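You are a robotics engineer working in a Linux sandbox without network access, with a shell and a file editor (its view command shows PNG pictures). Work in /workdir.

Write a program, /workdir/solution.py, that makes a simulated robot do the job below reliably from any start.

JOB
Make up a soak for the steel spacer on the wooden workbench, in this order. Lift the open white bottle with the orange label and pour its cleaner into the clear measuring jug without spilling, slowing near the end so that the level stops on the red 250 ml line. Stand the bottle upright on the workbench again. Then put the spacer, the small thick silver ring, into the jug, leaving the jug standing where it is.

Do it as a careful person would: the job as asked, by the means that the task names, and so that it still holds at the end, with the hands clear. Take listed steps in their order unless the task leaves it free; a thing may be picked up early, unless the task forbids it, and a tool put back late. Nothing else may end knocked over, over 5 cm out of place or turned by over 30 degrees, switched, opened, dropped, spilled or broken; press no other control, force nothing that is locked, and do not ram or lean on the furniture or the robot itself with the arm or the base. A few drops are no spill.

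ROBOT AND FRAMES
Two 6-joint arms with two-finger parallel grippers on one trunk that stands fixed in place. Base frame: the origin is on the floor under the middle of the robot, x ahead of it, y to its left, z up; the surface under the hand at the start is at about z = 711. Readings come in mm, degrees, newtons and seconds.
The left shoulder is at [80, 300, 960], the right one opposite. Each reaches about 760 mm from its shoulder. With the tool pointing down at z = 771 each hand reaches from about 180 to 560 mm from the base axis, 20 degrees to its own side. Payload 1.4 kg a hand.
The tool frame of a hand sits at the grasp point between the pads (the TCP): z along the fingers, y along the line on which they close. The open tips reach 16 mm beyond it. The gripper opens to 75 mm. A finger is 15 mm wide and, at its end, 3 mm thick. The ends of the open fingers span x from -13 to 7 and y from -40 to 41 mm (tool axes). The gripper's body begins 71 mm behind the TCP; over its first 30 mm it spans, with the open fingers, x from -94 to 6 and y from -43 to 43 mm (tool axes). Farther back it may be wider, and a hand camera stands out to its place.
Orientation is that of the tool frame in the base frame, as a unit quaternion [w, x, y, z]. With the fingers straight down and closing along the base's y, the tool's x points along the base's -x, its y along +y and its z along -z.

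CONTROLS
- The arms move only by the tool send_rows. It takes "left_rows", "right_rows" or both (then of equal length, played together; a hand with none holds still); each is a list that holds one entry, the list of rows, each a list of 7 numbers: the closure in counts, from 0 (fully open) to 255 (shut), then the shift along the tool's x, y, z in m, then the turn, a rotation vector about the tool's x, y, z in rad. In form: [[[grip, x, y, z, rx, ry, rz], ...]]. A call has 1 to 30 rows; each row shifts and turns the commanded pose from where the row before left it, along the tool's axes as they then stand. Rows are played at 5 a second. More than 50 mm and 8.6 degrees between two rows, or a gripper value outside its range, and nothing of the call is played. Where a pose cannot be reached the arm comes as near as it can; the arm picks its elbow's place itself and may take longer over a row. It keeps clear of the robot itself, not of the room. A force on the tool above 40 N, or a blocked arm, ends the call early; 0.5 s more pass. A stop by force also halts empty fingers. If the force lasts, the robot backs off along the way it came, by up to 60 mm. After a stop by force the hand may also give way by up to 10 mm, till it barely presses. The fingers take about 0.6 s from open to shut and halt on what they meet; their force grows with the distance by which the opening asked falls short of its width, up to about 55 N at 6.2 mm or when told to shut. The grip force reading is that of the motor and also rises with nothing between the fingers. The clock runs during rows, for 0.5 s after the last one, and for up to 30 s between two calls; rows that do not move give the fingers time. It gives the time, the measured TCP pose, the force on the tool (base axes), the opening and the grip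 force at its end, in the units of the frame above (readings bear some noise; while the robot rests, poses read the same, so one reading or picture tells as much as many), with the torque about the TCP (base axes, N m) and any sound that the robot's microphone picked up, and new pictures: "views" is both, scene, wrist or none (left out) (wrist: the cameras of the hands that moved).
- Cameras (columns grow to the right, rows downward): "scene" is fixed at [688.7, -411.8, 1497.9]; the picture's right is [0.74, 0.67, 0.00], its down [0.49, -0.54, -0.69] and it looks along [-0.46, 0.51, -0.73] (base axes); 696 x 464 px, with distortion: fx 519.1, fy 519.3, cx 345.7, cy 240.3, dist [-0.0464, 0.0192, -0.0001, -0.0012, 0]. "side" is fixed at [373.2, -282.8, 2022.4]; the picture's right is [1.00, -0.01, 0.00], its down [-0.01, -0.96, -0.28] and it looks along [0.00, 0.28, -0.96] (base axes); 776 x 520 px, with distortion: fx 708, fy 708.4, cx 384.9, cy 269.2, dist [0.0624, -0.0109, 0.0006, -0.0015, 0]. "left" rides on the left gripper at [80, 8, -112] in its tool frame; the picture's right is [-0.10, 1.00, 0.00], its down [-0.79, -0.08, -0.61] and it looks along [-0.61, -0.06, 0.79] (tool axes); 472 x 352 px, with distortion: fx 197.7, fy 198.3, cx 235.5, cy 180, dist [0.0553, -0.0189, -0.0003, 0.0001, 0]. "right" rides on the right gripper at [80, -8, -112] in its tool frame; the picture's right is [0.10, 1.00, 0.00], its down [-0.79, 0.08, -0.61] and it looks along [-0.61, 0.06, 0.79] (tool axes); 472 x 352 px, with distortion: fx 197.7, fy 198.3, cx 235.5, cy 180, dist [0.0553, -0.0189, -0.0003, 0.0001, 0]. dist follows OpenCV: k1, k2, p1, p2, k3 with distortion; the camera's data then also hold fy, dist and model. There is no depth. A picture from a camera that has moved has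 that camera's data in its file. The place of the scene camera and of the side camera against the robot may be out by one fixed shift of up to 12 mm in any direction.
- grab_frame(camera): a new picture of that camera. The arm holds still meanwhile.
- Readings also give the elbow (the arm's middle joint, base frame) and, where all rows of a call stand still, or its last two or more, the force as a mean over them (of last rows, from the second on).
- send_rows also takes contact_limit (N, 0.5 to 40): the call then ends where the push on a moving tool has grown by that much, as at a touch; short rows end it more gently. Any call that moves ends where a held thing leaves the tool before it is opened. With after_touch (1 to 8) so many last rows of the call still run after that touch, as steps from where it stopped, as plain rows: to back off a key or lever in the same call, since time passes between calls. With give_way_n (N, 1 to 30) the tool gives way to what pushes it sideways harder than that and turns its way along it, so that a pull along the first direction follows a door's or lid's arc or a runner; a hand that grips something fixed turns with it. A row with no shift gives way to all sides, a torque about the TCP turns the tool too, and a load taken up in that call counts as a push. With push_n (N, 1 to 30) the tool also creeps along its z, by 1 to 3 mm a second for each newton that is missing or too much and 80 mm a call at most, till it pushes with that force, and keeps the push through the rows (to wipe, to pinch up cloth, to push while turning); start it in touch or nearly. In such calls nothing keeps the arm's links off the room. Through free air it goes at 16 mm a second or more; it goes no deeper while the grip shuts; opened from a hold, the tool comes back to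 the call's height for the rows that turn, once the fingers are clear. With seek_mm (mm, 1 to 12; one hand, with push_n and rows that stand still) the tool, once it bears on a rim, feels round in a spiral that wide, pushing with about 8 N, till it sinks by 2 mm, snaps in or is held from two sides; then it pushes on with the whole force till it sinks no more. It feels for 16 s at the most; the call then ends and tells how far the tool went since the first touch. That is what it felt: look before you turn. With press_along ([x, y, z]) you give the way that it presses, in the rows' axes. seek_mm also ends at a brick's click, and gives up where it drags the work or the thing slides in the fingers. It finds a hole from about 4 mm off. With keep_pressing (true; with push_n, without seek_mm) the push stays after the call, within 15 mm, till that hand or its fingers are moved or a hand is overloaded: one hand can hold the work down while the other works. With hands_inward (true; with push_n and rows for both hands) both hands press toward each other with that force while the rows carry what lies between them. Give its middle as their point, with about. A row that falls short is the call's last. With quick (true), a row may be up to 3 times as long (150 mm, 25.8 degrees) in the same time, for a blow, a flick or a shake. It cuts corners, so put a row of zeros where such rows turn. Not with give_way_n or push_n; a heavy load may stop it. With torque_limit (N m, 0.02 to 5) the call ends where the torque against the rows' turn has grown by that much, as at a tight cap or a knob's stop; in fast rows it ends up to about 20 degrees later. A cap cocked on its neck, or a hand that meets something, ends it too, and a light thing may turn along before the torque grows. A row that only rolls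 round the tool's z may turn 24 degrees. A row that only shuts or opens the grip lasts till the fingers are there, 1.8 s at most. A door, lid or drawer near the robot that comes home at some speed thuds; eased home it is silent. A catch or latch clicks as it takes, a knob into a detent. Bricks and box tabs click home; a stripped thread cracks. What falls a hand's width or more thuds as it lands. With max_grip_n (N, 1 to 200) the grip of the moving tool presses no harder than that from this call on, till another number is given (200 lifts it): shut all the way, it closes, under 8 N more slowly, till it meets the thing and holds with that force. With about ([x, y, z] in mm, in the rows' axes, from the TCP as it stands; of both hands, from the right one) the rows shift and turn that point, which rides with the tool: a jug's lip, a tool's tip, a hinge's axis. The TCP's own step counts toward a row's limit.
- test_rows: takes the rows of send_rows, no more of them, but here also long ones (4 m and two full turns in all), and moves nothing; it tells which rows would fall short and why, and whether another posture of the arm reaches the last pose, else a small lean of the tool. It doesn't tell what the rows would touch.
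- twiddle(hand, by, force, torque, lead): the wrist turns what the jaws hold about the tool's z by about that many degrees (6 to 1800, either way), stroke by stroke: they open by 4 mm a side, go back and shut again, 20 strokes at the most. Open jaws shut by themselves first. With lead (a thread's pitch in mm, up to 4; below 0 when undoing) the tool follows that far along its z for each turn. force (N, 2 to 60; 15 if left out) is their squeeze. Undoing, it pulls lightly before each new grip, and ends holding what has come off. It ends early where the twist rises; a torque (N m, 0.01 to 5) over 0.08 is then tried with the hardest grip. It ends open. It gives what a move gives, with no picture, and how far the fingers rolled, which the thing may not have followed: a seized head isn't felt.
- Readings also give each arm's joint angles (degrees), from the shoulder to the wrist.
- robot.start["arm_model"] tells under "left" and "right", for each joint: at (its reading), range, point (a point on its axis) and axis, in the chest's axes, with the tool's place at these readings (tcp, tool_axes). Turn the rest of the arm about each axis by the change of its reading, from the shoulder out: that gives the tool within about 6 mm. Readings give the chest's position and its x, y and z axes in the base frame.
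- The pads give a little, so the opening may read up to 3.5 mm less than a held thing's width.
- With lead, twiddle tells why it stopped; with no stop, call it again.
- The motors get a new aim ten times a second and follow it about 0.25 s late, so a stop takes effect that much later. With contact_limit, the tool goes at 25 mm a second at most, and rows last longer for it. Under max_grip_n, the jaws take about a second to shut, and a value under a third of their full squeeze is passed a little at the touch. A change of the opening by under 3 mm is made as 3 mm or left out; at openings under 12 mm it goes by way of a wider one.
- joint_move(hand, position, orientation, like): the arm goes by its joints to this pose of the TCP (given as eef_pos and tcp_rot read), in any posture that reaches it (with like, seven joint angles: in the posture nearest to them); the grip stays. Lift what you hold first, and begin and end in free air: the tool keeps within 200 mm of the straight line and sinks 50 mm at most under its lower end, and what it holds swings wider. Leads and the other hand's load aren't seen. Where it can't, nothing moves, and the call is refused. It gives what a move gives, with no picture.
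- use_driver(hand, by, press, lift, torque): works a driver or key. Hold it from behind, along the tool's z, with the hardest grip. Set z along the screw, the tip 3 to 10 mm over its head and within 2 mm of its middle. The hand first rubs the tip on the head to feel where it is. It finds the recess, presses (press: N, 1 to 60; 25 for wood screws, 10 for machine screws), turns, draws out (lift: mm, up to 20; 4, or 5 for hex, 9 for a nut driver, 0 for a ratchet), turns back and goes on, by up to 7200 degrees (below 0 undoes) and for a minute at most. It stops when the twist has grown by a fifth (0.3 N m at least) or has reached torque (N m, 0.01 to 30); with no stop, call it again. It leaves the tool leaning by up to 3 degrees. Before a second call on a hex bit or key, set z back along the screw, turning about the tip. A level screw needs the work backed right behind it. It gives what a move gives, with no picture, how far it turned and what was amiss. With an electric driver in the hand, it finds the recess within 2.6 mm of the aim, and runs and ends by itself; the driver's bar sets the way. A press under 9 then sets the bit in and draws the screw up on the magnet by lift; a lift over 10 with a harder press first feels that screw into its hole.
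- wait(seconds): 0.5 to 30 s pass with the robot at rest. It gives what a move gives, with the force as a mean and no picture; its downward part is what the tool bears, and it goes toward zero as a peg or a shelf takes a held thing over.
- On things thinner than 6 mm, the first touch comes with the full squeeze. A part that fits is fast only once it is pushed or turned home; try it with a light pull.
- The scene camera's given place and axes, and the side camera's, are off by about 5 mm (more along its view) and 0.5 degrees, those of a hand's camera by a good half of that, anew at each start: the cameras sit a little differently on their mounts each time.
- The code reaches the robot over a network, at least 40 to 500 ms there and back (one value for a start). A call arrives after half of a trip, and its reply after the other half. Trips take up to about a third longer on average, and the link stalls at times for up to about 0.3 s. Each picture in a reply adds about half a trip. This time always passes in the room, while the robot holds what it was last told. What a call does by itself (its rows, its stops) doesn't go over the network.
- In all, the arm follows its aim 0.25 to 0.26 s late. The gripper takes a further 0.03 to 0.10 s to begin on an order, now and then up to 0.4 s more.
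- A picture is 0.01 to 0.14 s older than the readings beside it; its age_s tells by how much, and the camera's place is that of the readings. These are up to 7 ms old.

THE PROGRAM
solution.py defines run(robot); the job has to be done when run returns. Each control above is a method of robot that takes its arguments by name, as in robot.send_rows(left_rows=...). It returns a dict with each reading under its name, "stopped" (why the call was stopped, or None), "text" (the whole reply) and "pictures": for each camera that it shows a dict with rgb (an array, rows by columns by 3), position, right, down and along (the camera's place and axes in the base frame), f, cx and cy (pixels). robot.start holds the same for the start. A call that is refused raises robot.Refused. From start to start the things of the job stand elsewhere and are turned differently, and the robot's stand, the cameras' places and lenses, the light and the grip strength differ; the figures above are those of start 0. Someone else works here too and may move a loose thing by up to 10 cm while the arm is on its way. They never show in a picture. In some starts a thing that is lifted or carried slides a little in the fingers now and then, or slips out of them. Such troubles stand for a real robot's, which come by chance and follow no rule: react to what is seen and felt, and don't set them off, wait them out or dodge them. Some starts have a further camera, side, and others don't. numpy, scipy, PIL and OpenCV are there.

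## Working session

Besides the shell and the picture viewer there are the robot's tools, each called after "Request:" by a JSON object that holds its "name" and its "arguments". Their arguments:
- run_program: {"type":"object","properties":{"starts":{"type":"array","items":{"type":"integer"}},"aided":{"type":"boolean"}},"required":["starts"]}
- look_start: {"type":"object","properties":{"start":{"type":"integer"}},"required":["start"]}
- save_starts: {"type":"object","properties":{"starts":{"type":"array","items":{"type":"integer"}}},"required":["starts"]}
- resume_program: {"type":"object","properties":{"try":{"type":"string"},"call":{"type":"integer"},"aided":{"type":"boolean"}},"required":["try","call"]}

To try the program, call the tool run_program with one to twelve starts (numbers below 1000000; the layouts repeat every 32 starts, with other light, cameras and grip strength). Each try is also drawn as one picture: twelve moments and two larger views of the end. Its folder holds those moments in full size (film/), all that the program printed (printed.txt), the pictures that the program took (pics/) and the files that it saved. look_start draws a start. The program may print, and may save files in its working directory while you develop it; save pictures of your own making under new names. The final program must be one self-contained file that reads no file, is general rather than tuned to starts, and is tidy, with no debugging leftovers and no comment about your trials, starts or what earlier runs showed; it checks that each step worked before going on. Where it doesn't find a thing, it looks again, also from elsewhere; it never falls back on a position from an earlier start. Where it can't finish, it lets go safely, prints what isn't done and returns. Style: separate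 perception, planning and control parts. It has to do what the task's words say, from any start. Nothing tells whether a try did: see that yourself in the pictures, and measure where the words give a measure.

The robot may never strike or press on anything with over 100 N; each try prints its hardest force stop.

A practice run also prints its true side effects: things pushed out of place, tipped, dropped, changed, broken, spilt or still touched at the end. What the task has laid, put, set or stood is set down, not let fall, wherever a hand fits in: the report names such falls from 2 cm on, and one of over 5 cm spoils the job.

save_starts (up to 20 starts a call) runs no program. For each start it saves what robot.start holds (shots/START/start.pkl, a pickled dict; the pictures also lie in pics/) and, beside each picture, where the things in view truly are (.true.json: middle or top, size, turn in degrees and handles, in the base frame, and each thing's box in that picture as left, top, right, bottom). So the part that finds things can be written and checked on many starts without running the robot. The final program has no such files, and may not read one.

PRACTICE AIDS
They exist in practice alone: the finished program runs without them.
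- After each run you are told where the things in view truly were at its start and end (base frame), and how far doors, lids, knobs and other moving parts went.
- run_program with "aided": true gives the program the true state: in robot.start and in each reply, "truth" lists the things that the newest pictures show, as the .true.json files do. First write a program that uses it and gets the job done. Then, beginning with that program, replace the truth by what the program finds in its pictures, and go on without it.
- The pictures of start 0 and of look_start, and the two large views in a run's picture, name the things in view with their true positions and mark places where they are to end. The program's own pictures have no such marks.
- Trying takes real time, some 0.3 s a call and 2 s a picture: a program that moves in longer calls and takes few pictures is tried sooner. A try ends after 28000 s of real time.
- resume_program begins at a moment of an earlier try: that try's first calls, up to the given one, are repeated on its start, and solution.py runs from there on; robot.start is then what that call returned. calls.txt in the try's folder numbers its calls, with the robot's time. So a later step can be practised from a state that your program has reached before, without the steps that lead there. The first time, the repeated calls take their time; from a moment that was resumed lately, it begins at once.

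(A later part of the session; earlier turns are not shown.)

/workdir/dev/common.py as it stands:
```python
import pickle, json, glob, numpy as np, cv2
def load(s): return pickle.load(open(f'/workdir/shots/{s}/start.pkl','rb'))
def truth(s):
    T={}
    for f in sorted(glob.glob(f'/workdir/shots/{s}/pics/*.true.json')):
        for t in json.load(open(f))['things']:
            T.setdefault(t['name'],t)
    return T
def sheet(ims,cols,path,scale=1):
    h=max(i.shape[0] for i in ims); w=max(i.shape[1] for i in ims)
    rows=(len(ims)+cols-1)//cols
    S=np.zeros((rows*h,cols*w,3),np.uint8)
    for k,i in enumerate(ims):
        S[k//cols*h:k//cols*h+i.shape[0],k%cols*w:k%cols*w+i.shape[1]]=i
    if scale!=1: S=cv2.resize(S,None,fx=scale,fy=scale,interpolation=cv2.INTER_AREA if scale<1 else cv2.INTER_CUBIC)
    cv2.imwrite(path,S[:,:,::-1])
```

View /workdir/v/scene_0.png

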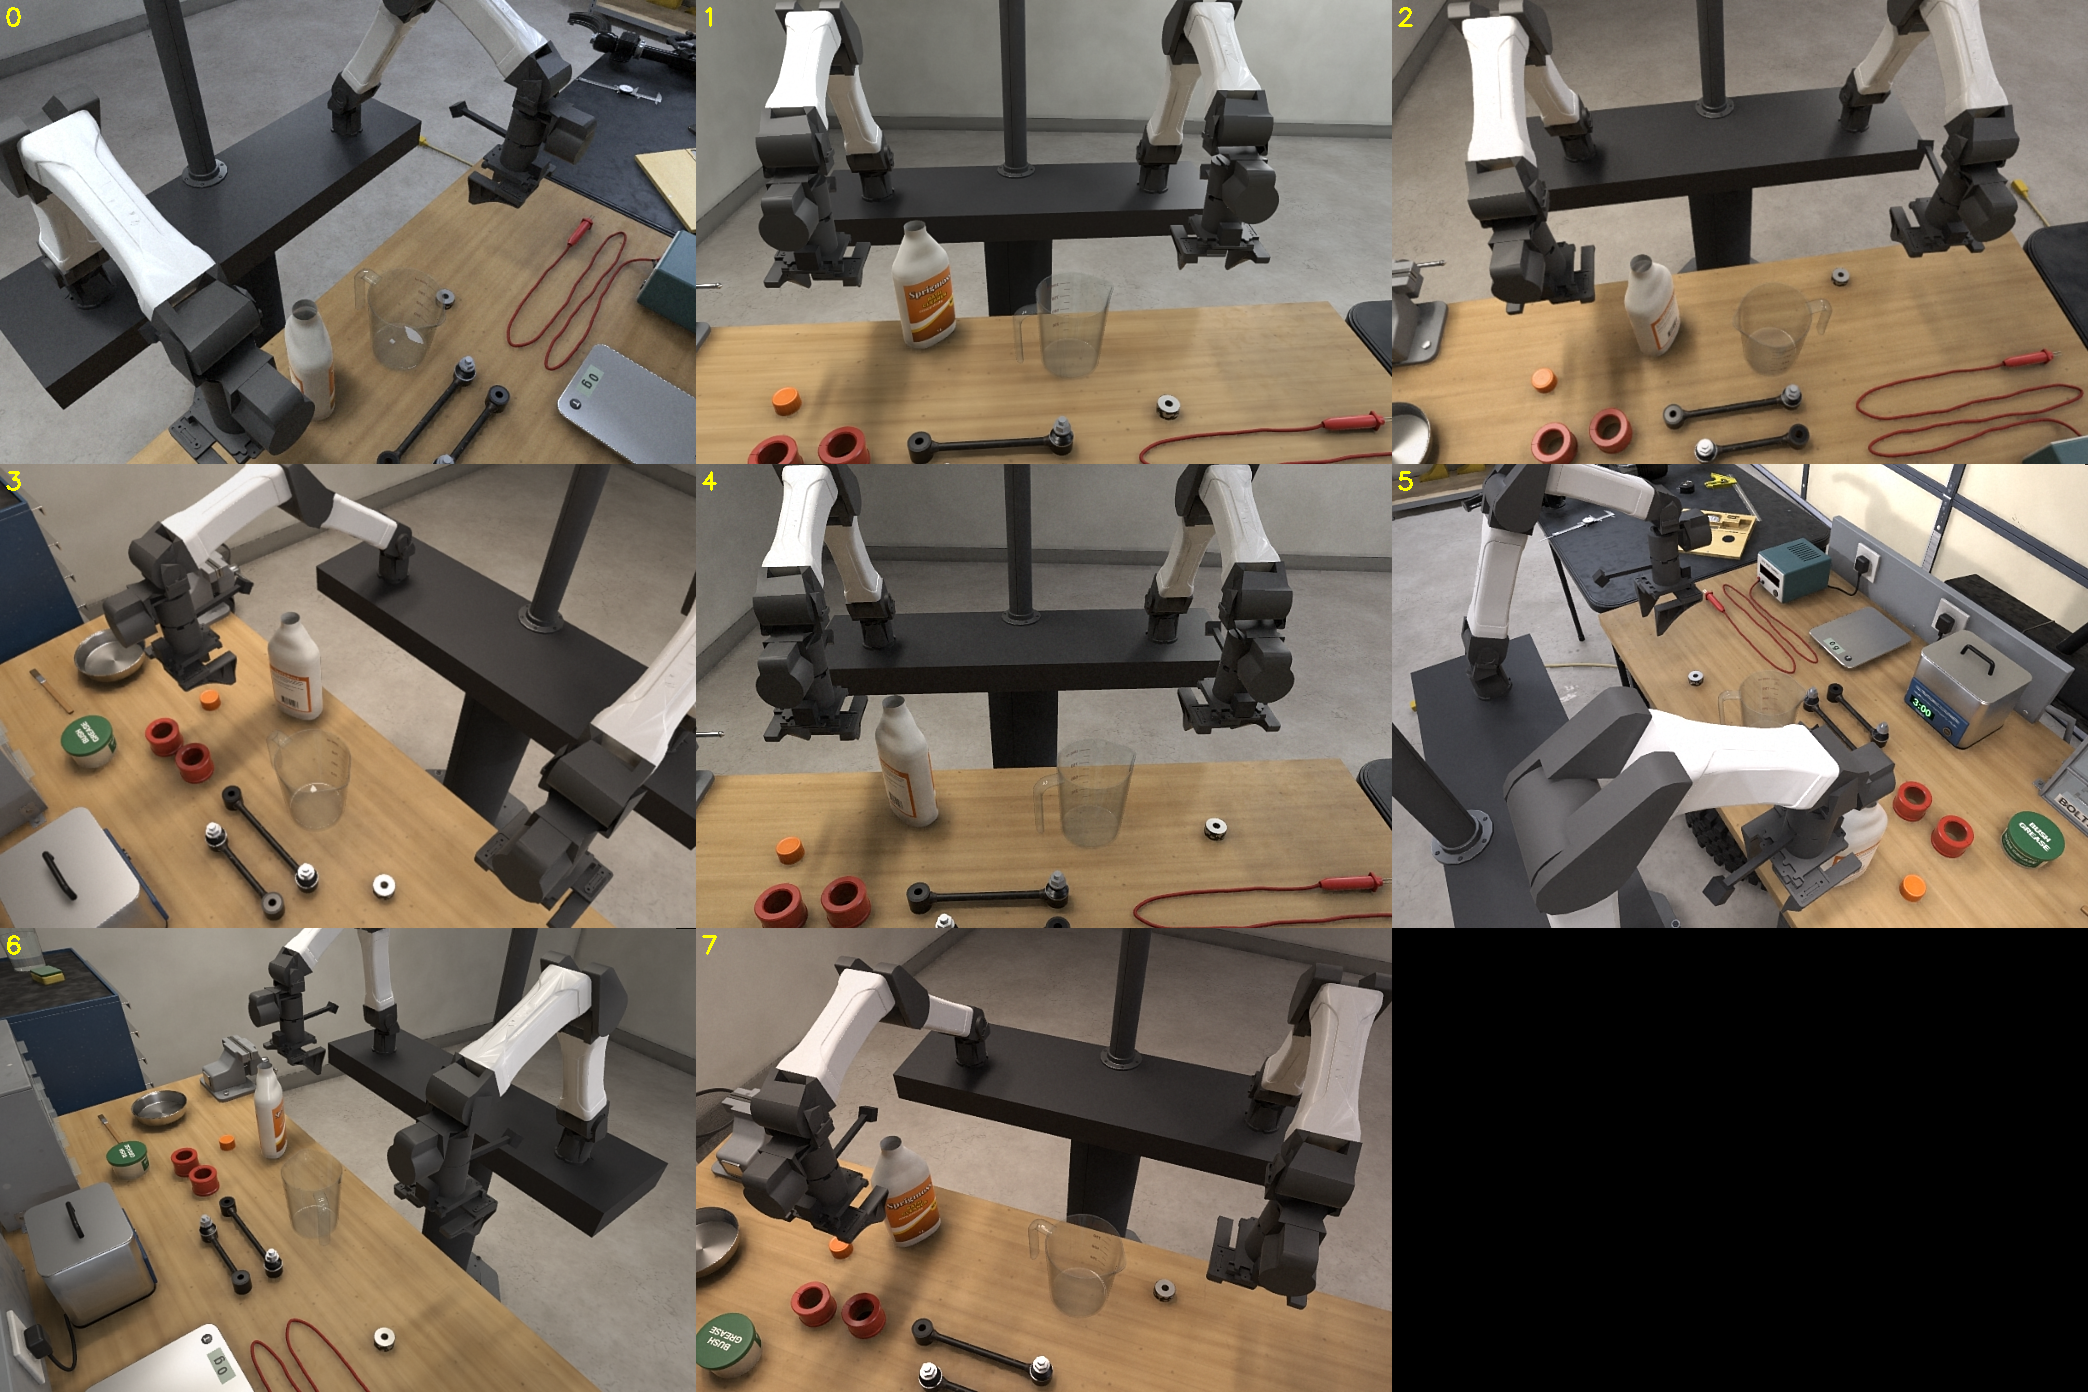

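View /workdir/v/side_0.png

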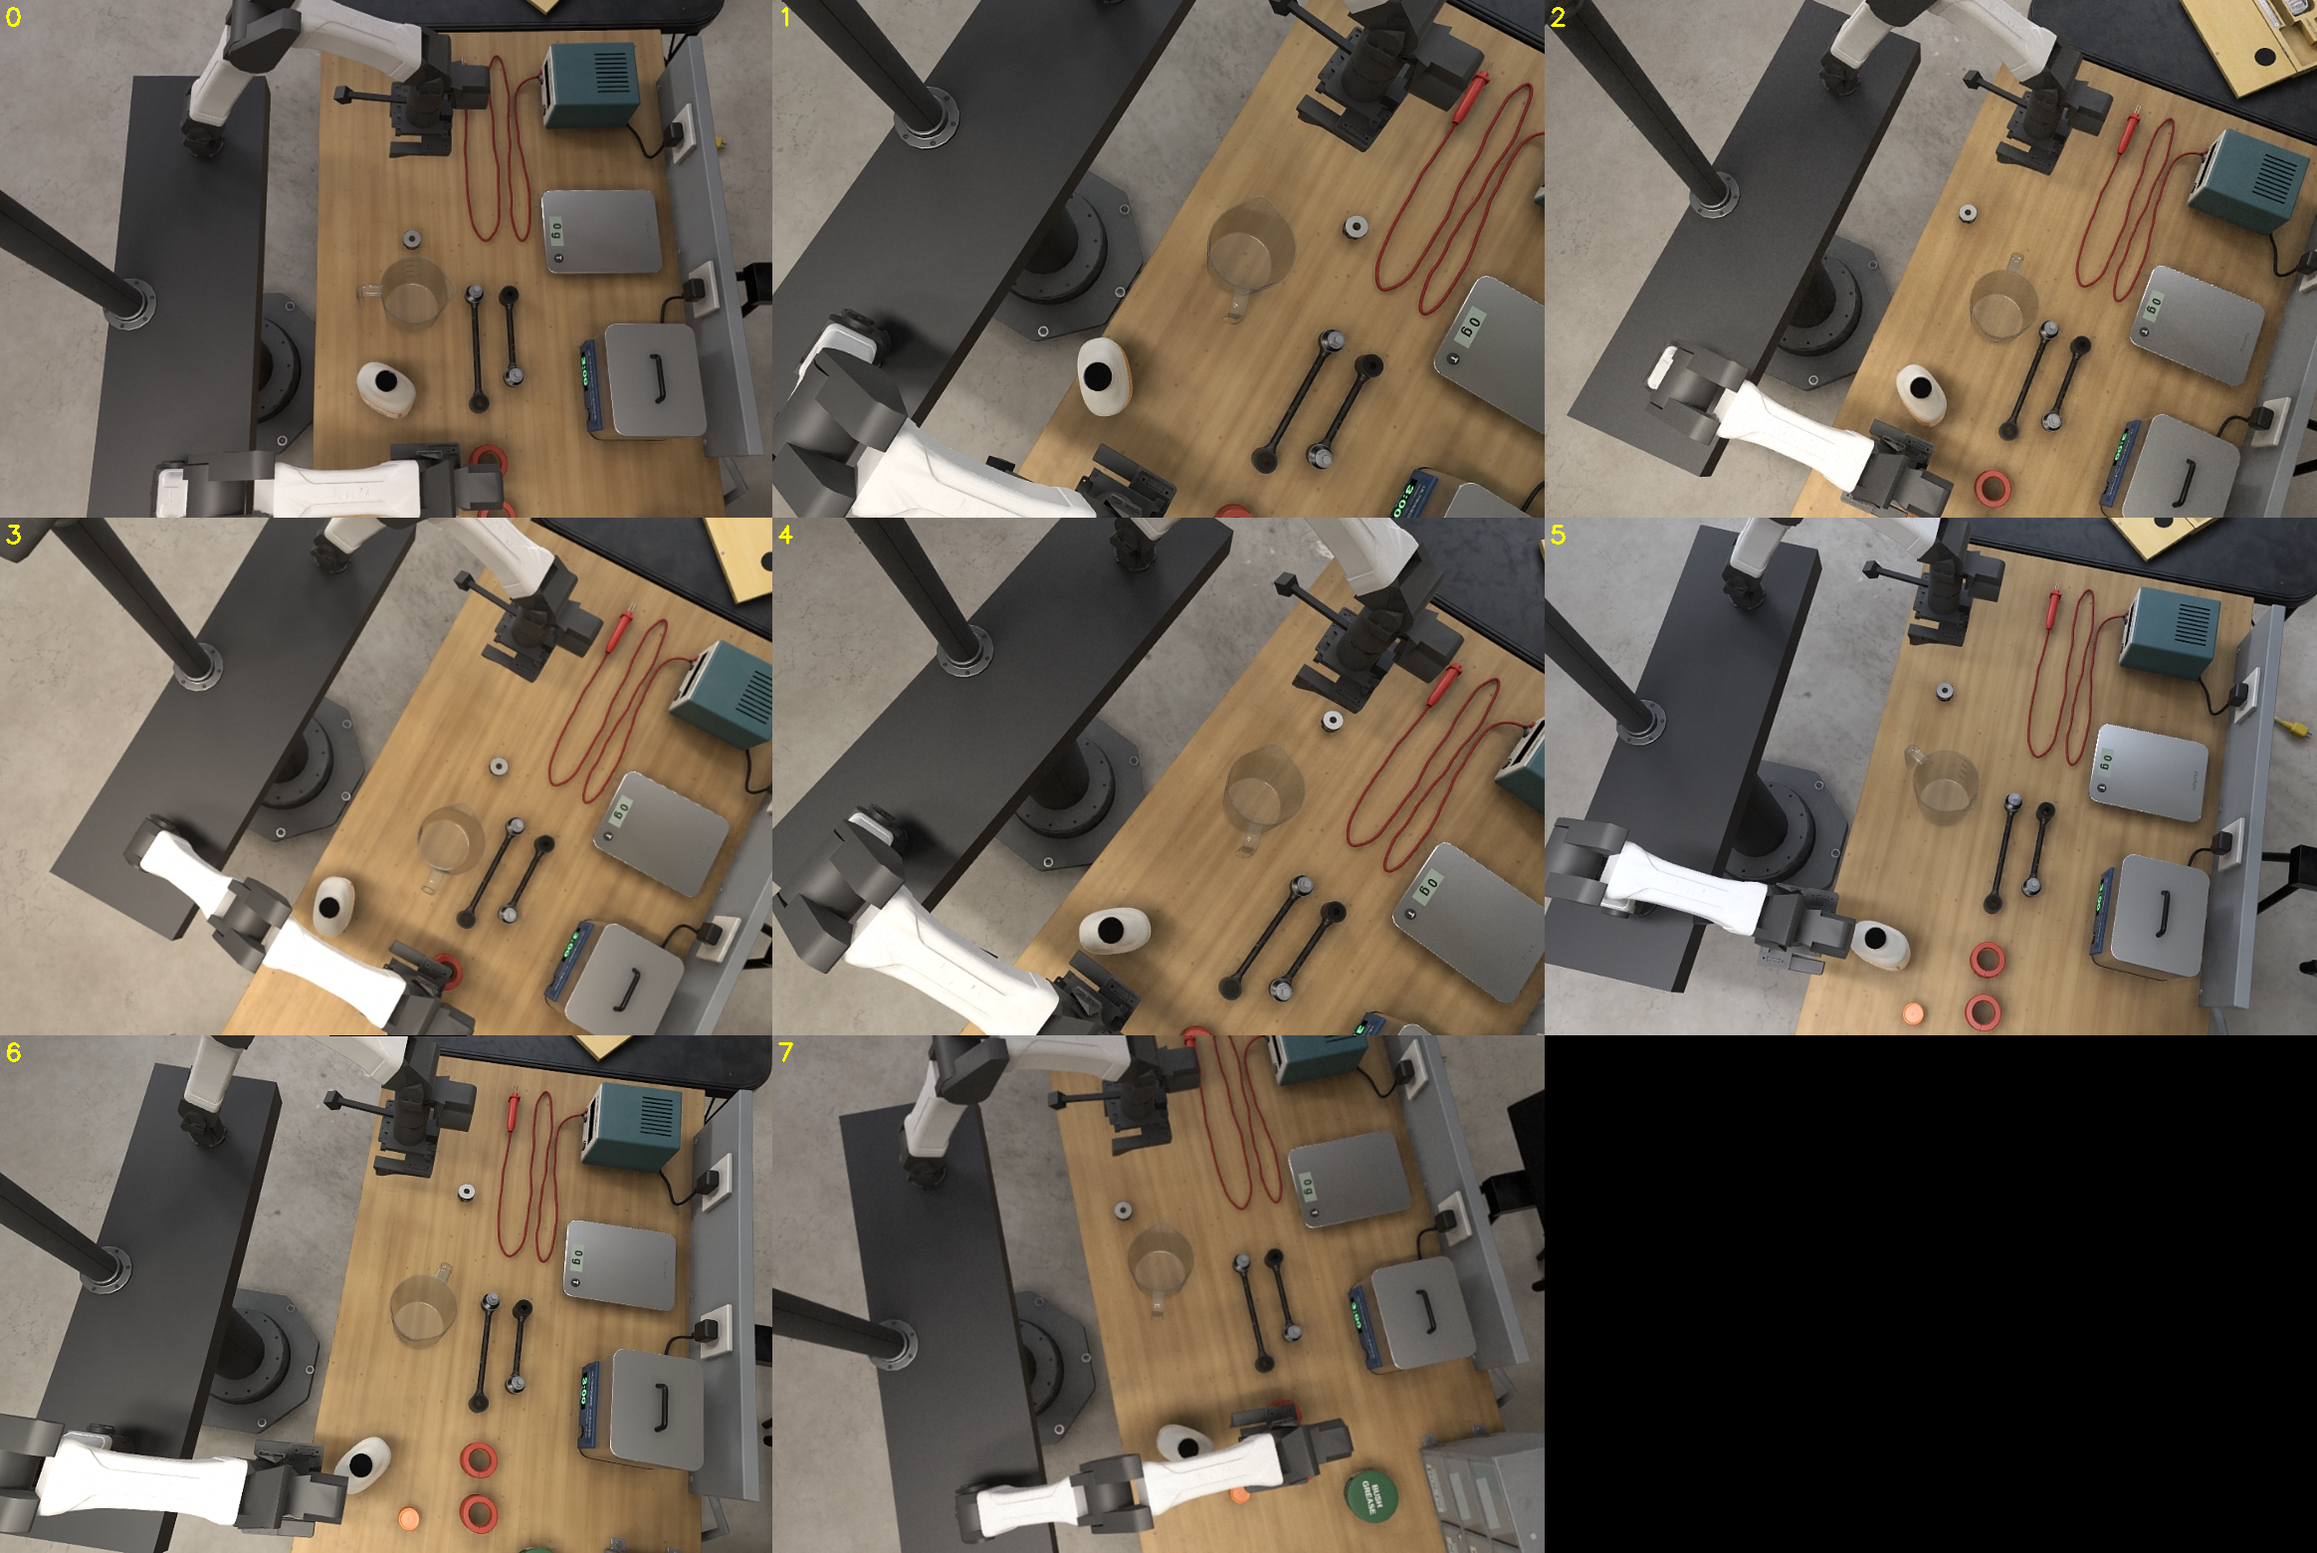

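View /workdir/v/left_0.png

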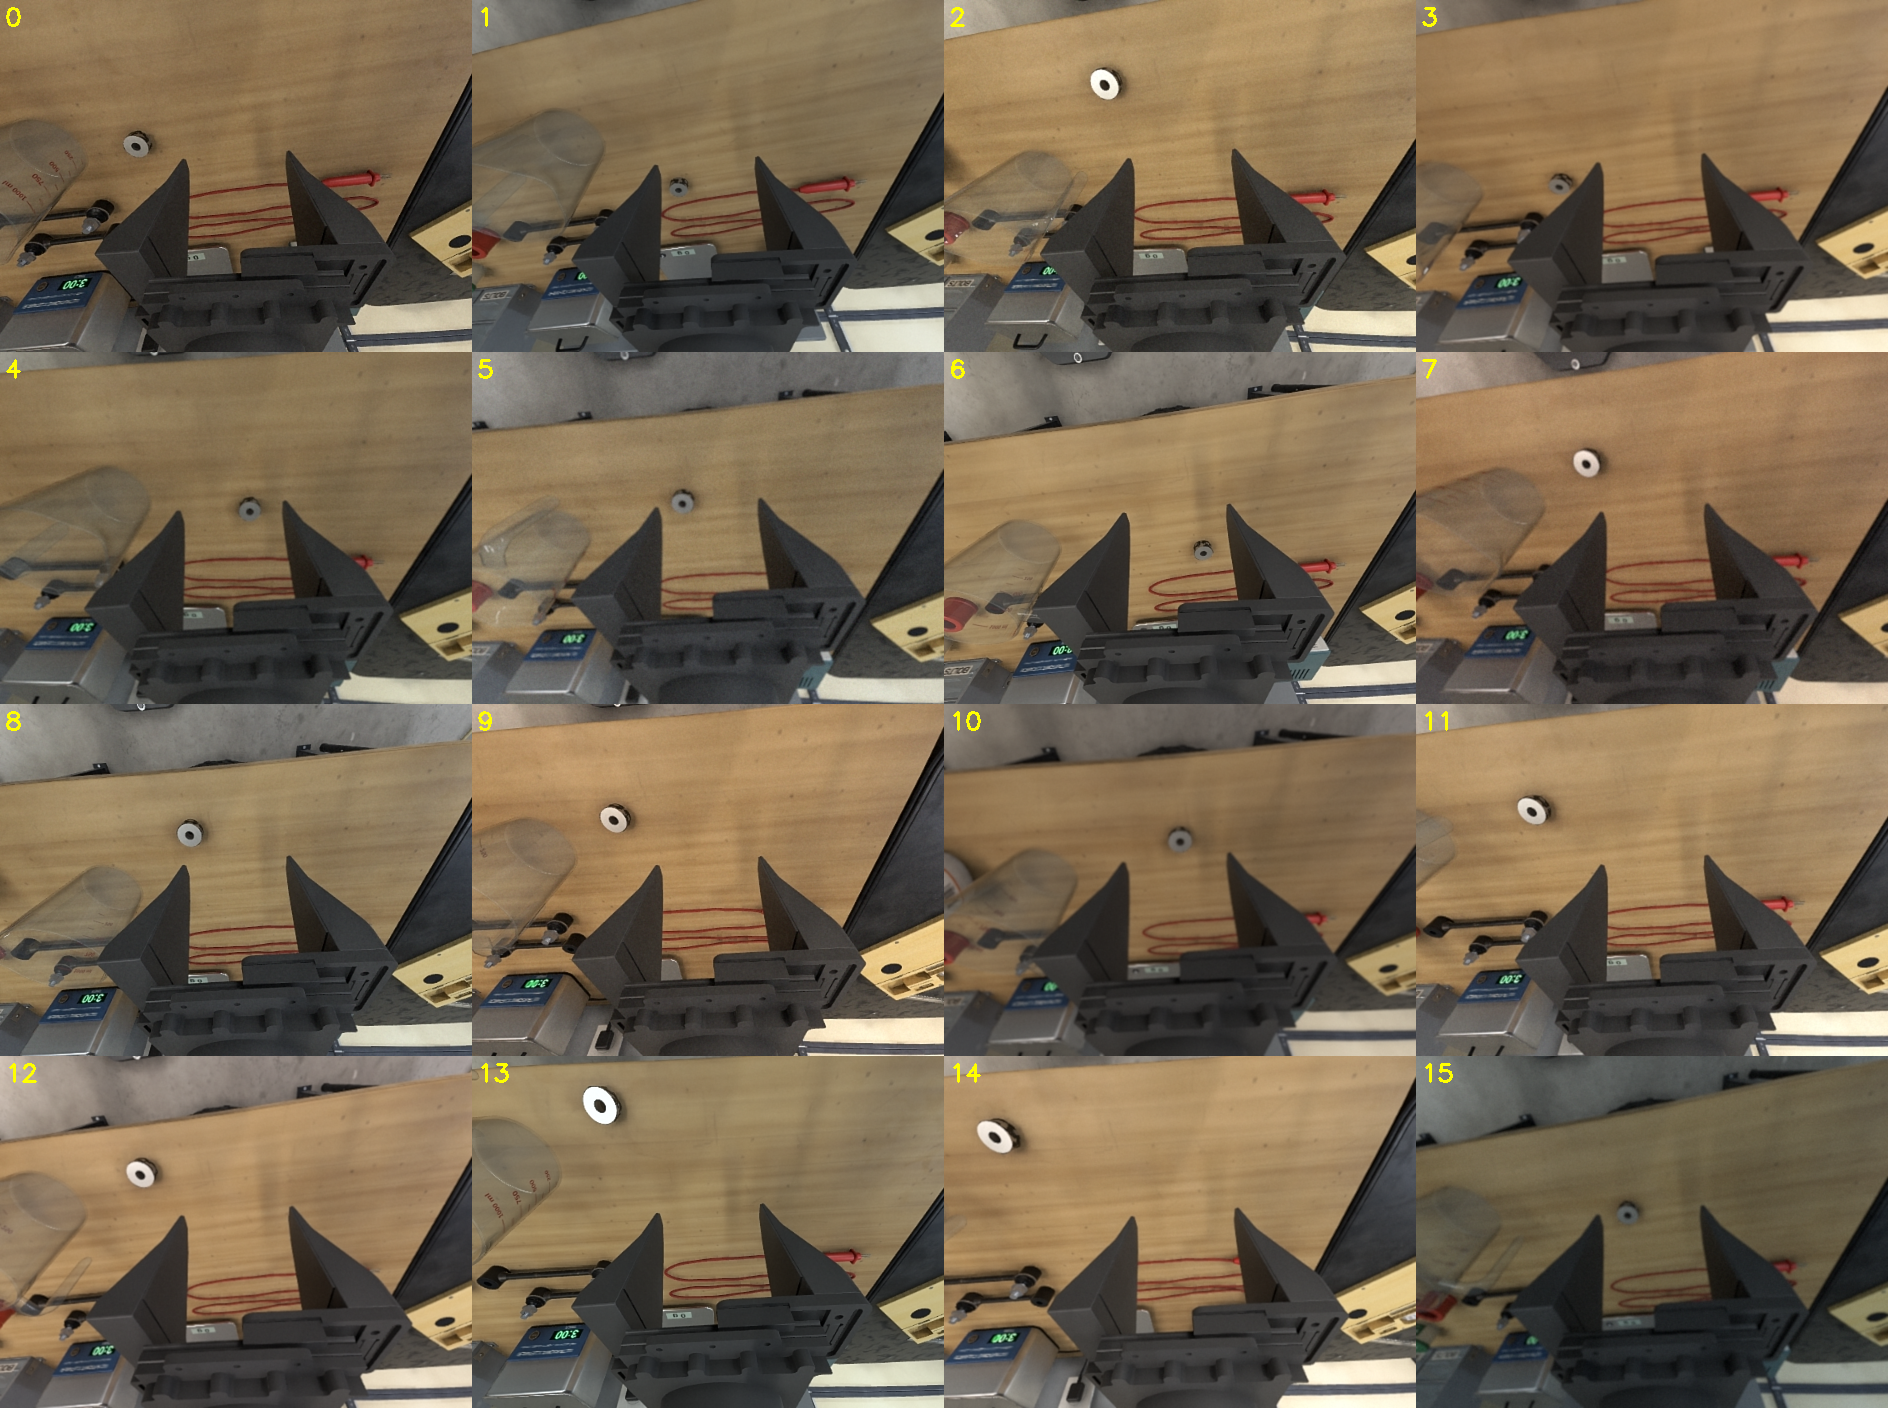

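View /workdir/v/right_0.png

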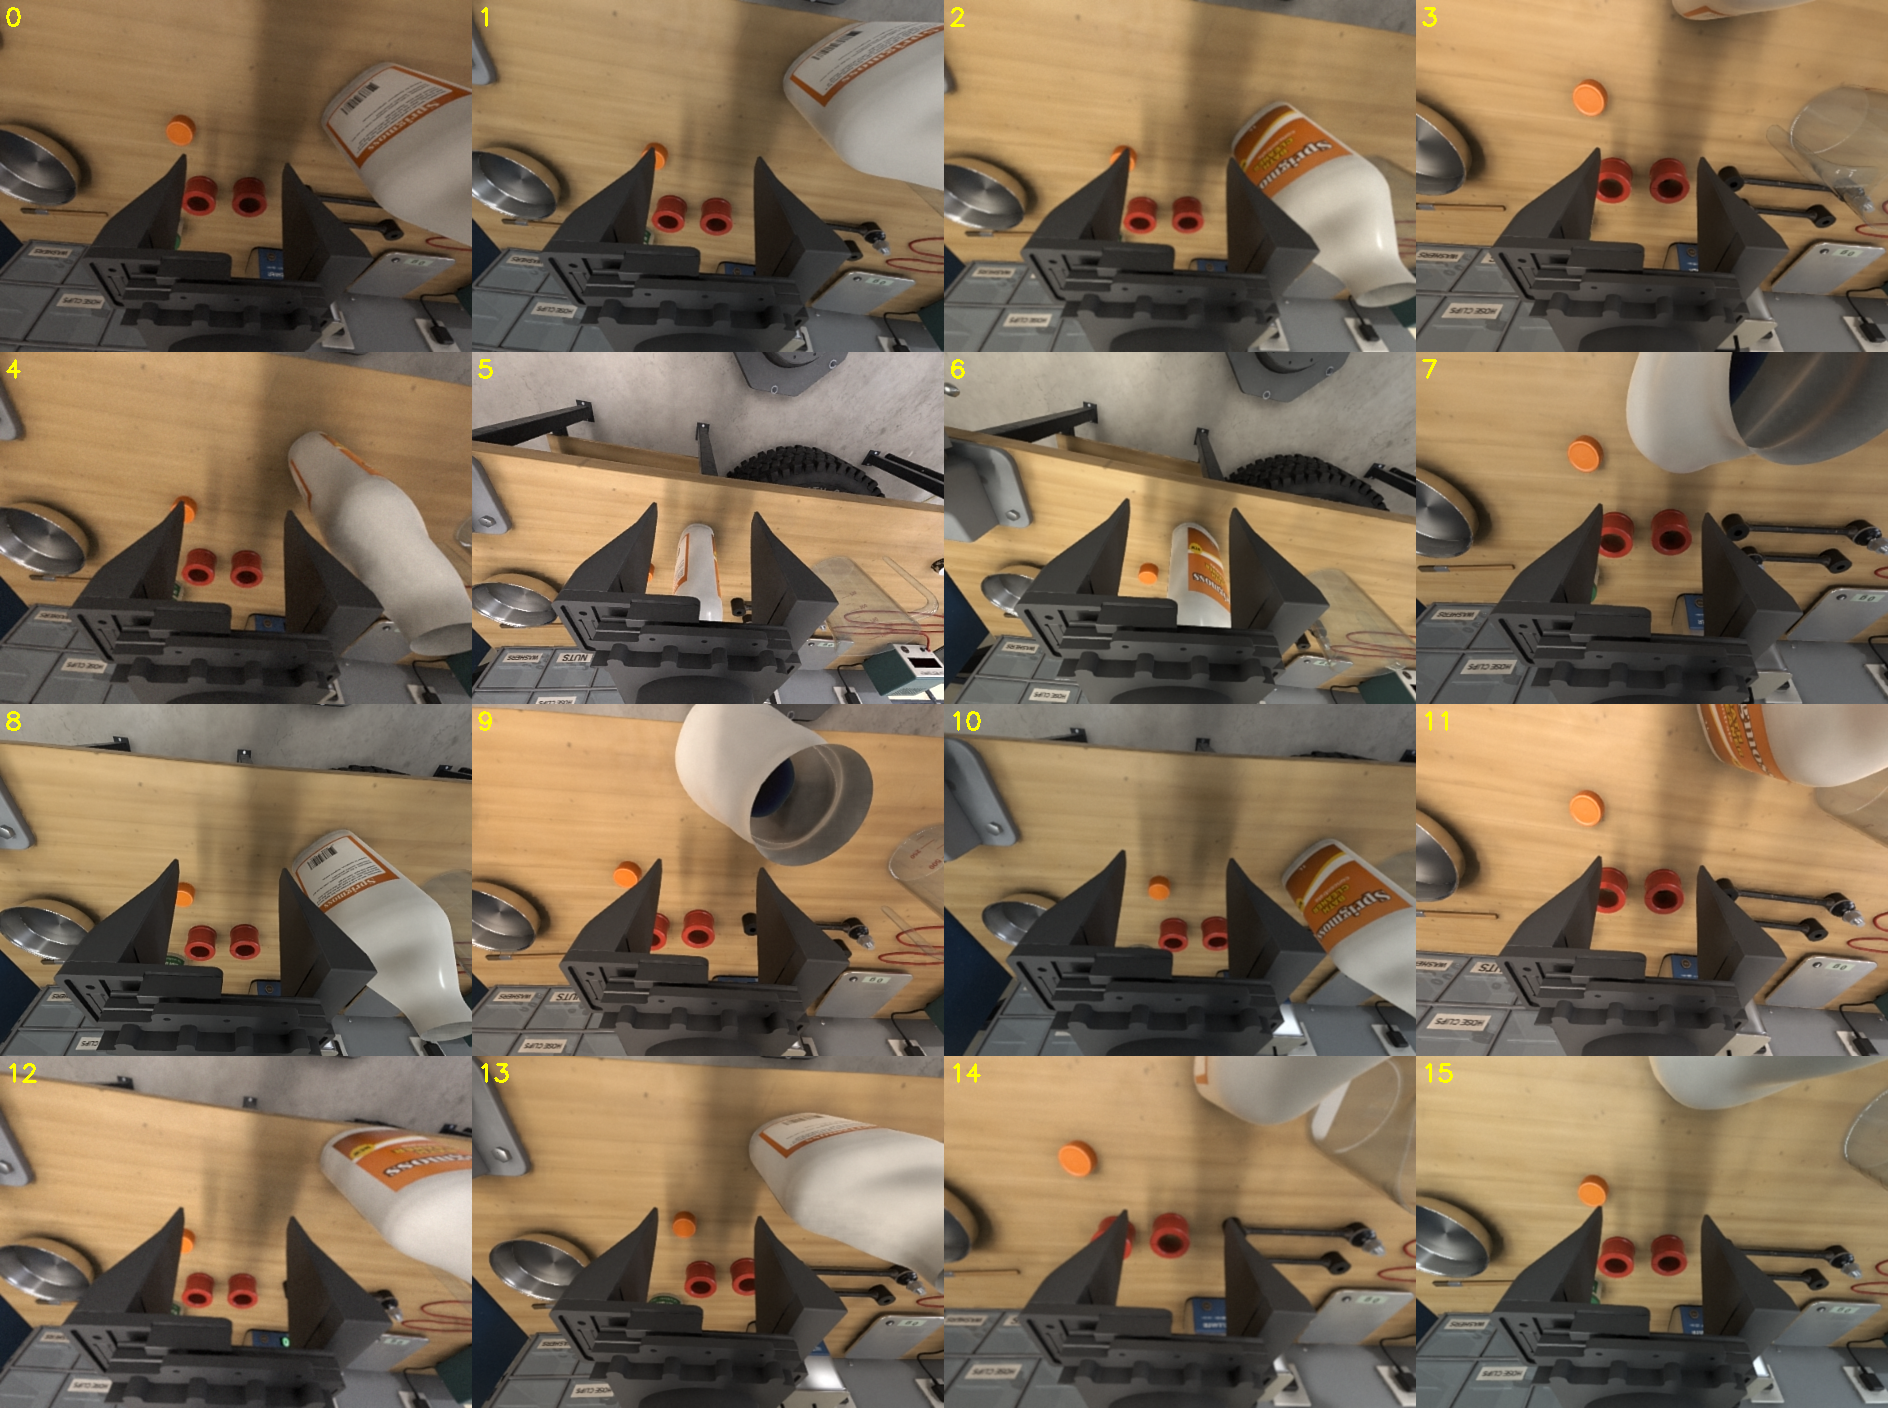

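```bash
cd /workdir/dev; python3 -c "
from common import *
for name,tag in [('measuring jug','jug'),('bath cleaner bottle','bot')]:
  ims=[]
  for s in [1,2,3,4,7,9,12,13,15,17,20,21]:
    im=load(s)['pictures']['scene']['rgb']
    t=[t for t in json.load(open(f'../shots/{s}/pics/000_scene.true.json'))['things'] if t['name']==name][0]
    l,tp,r,b=t['box']; cx,cy=(l+r)//2,(tp+b)//2
    c=cv2.getRectSubPix(im,(150,150),(cx,cy))
    ims.append(cv2.resize(c,None,fx=3,fy=3,interpolation=cv2.INTER_CUBIC))
  sheet(ims,4,f'../v/{tag}_zoom.png')
"
```

```text
(no output)
```

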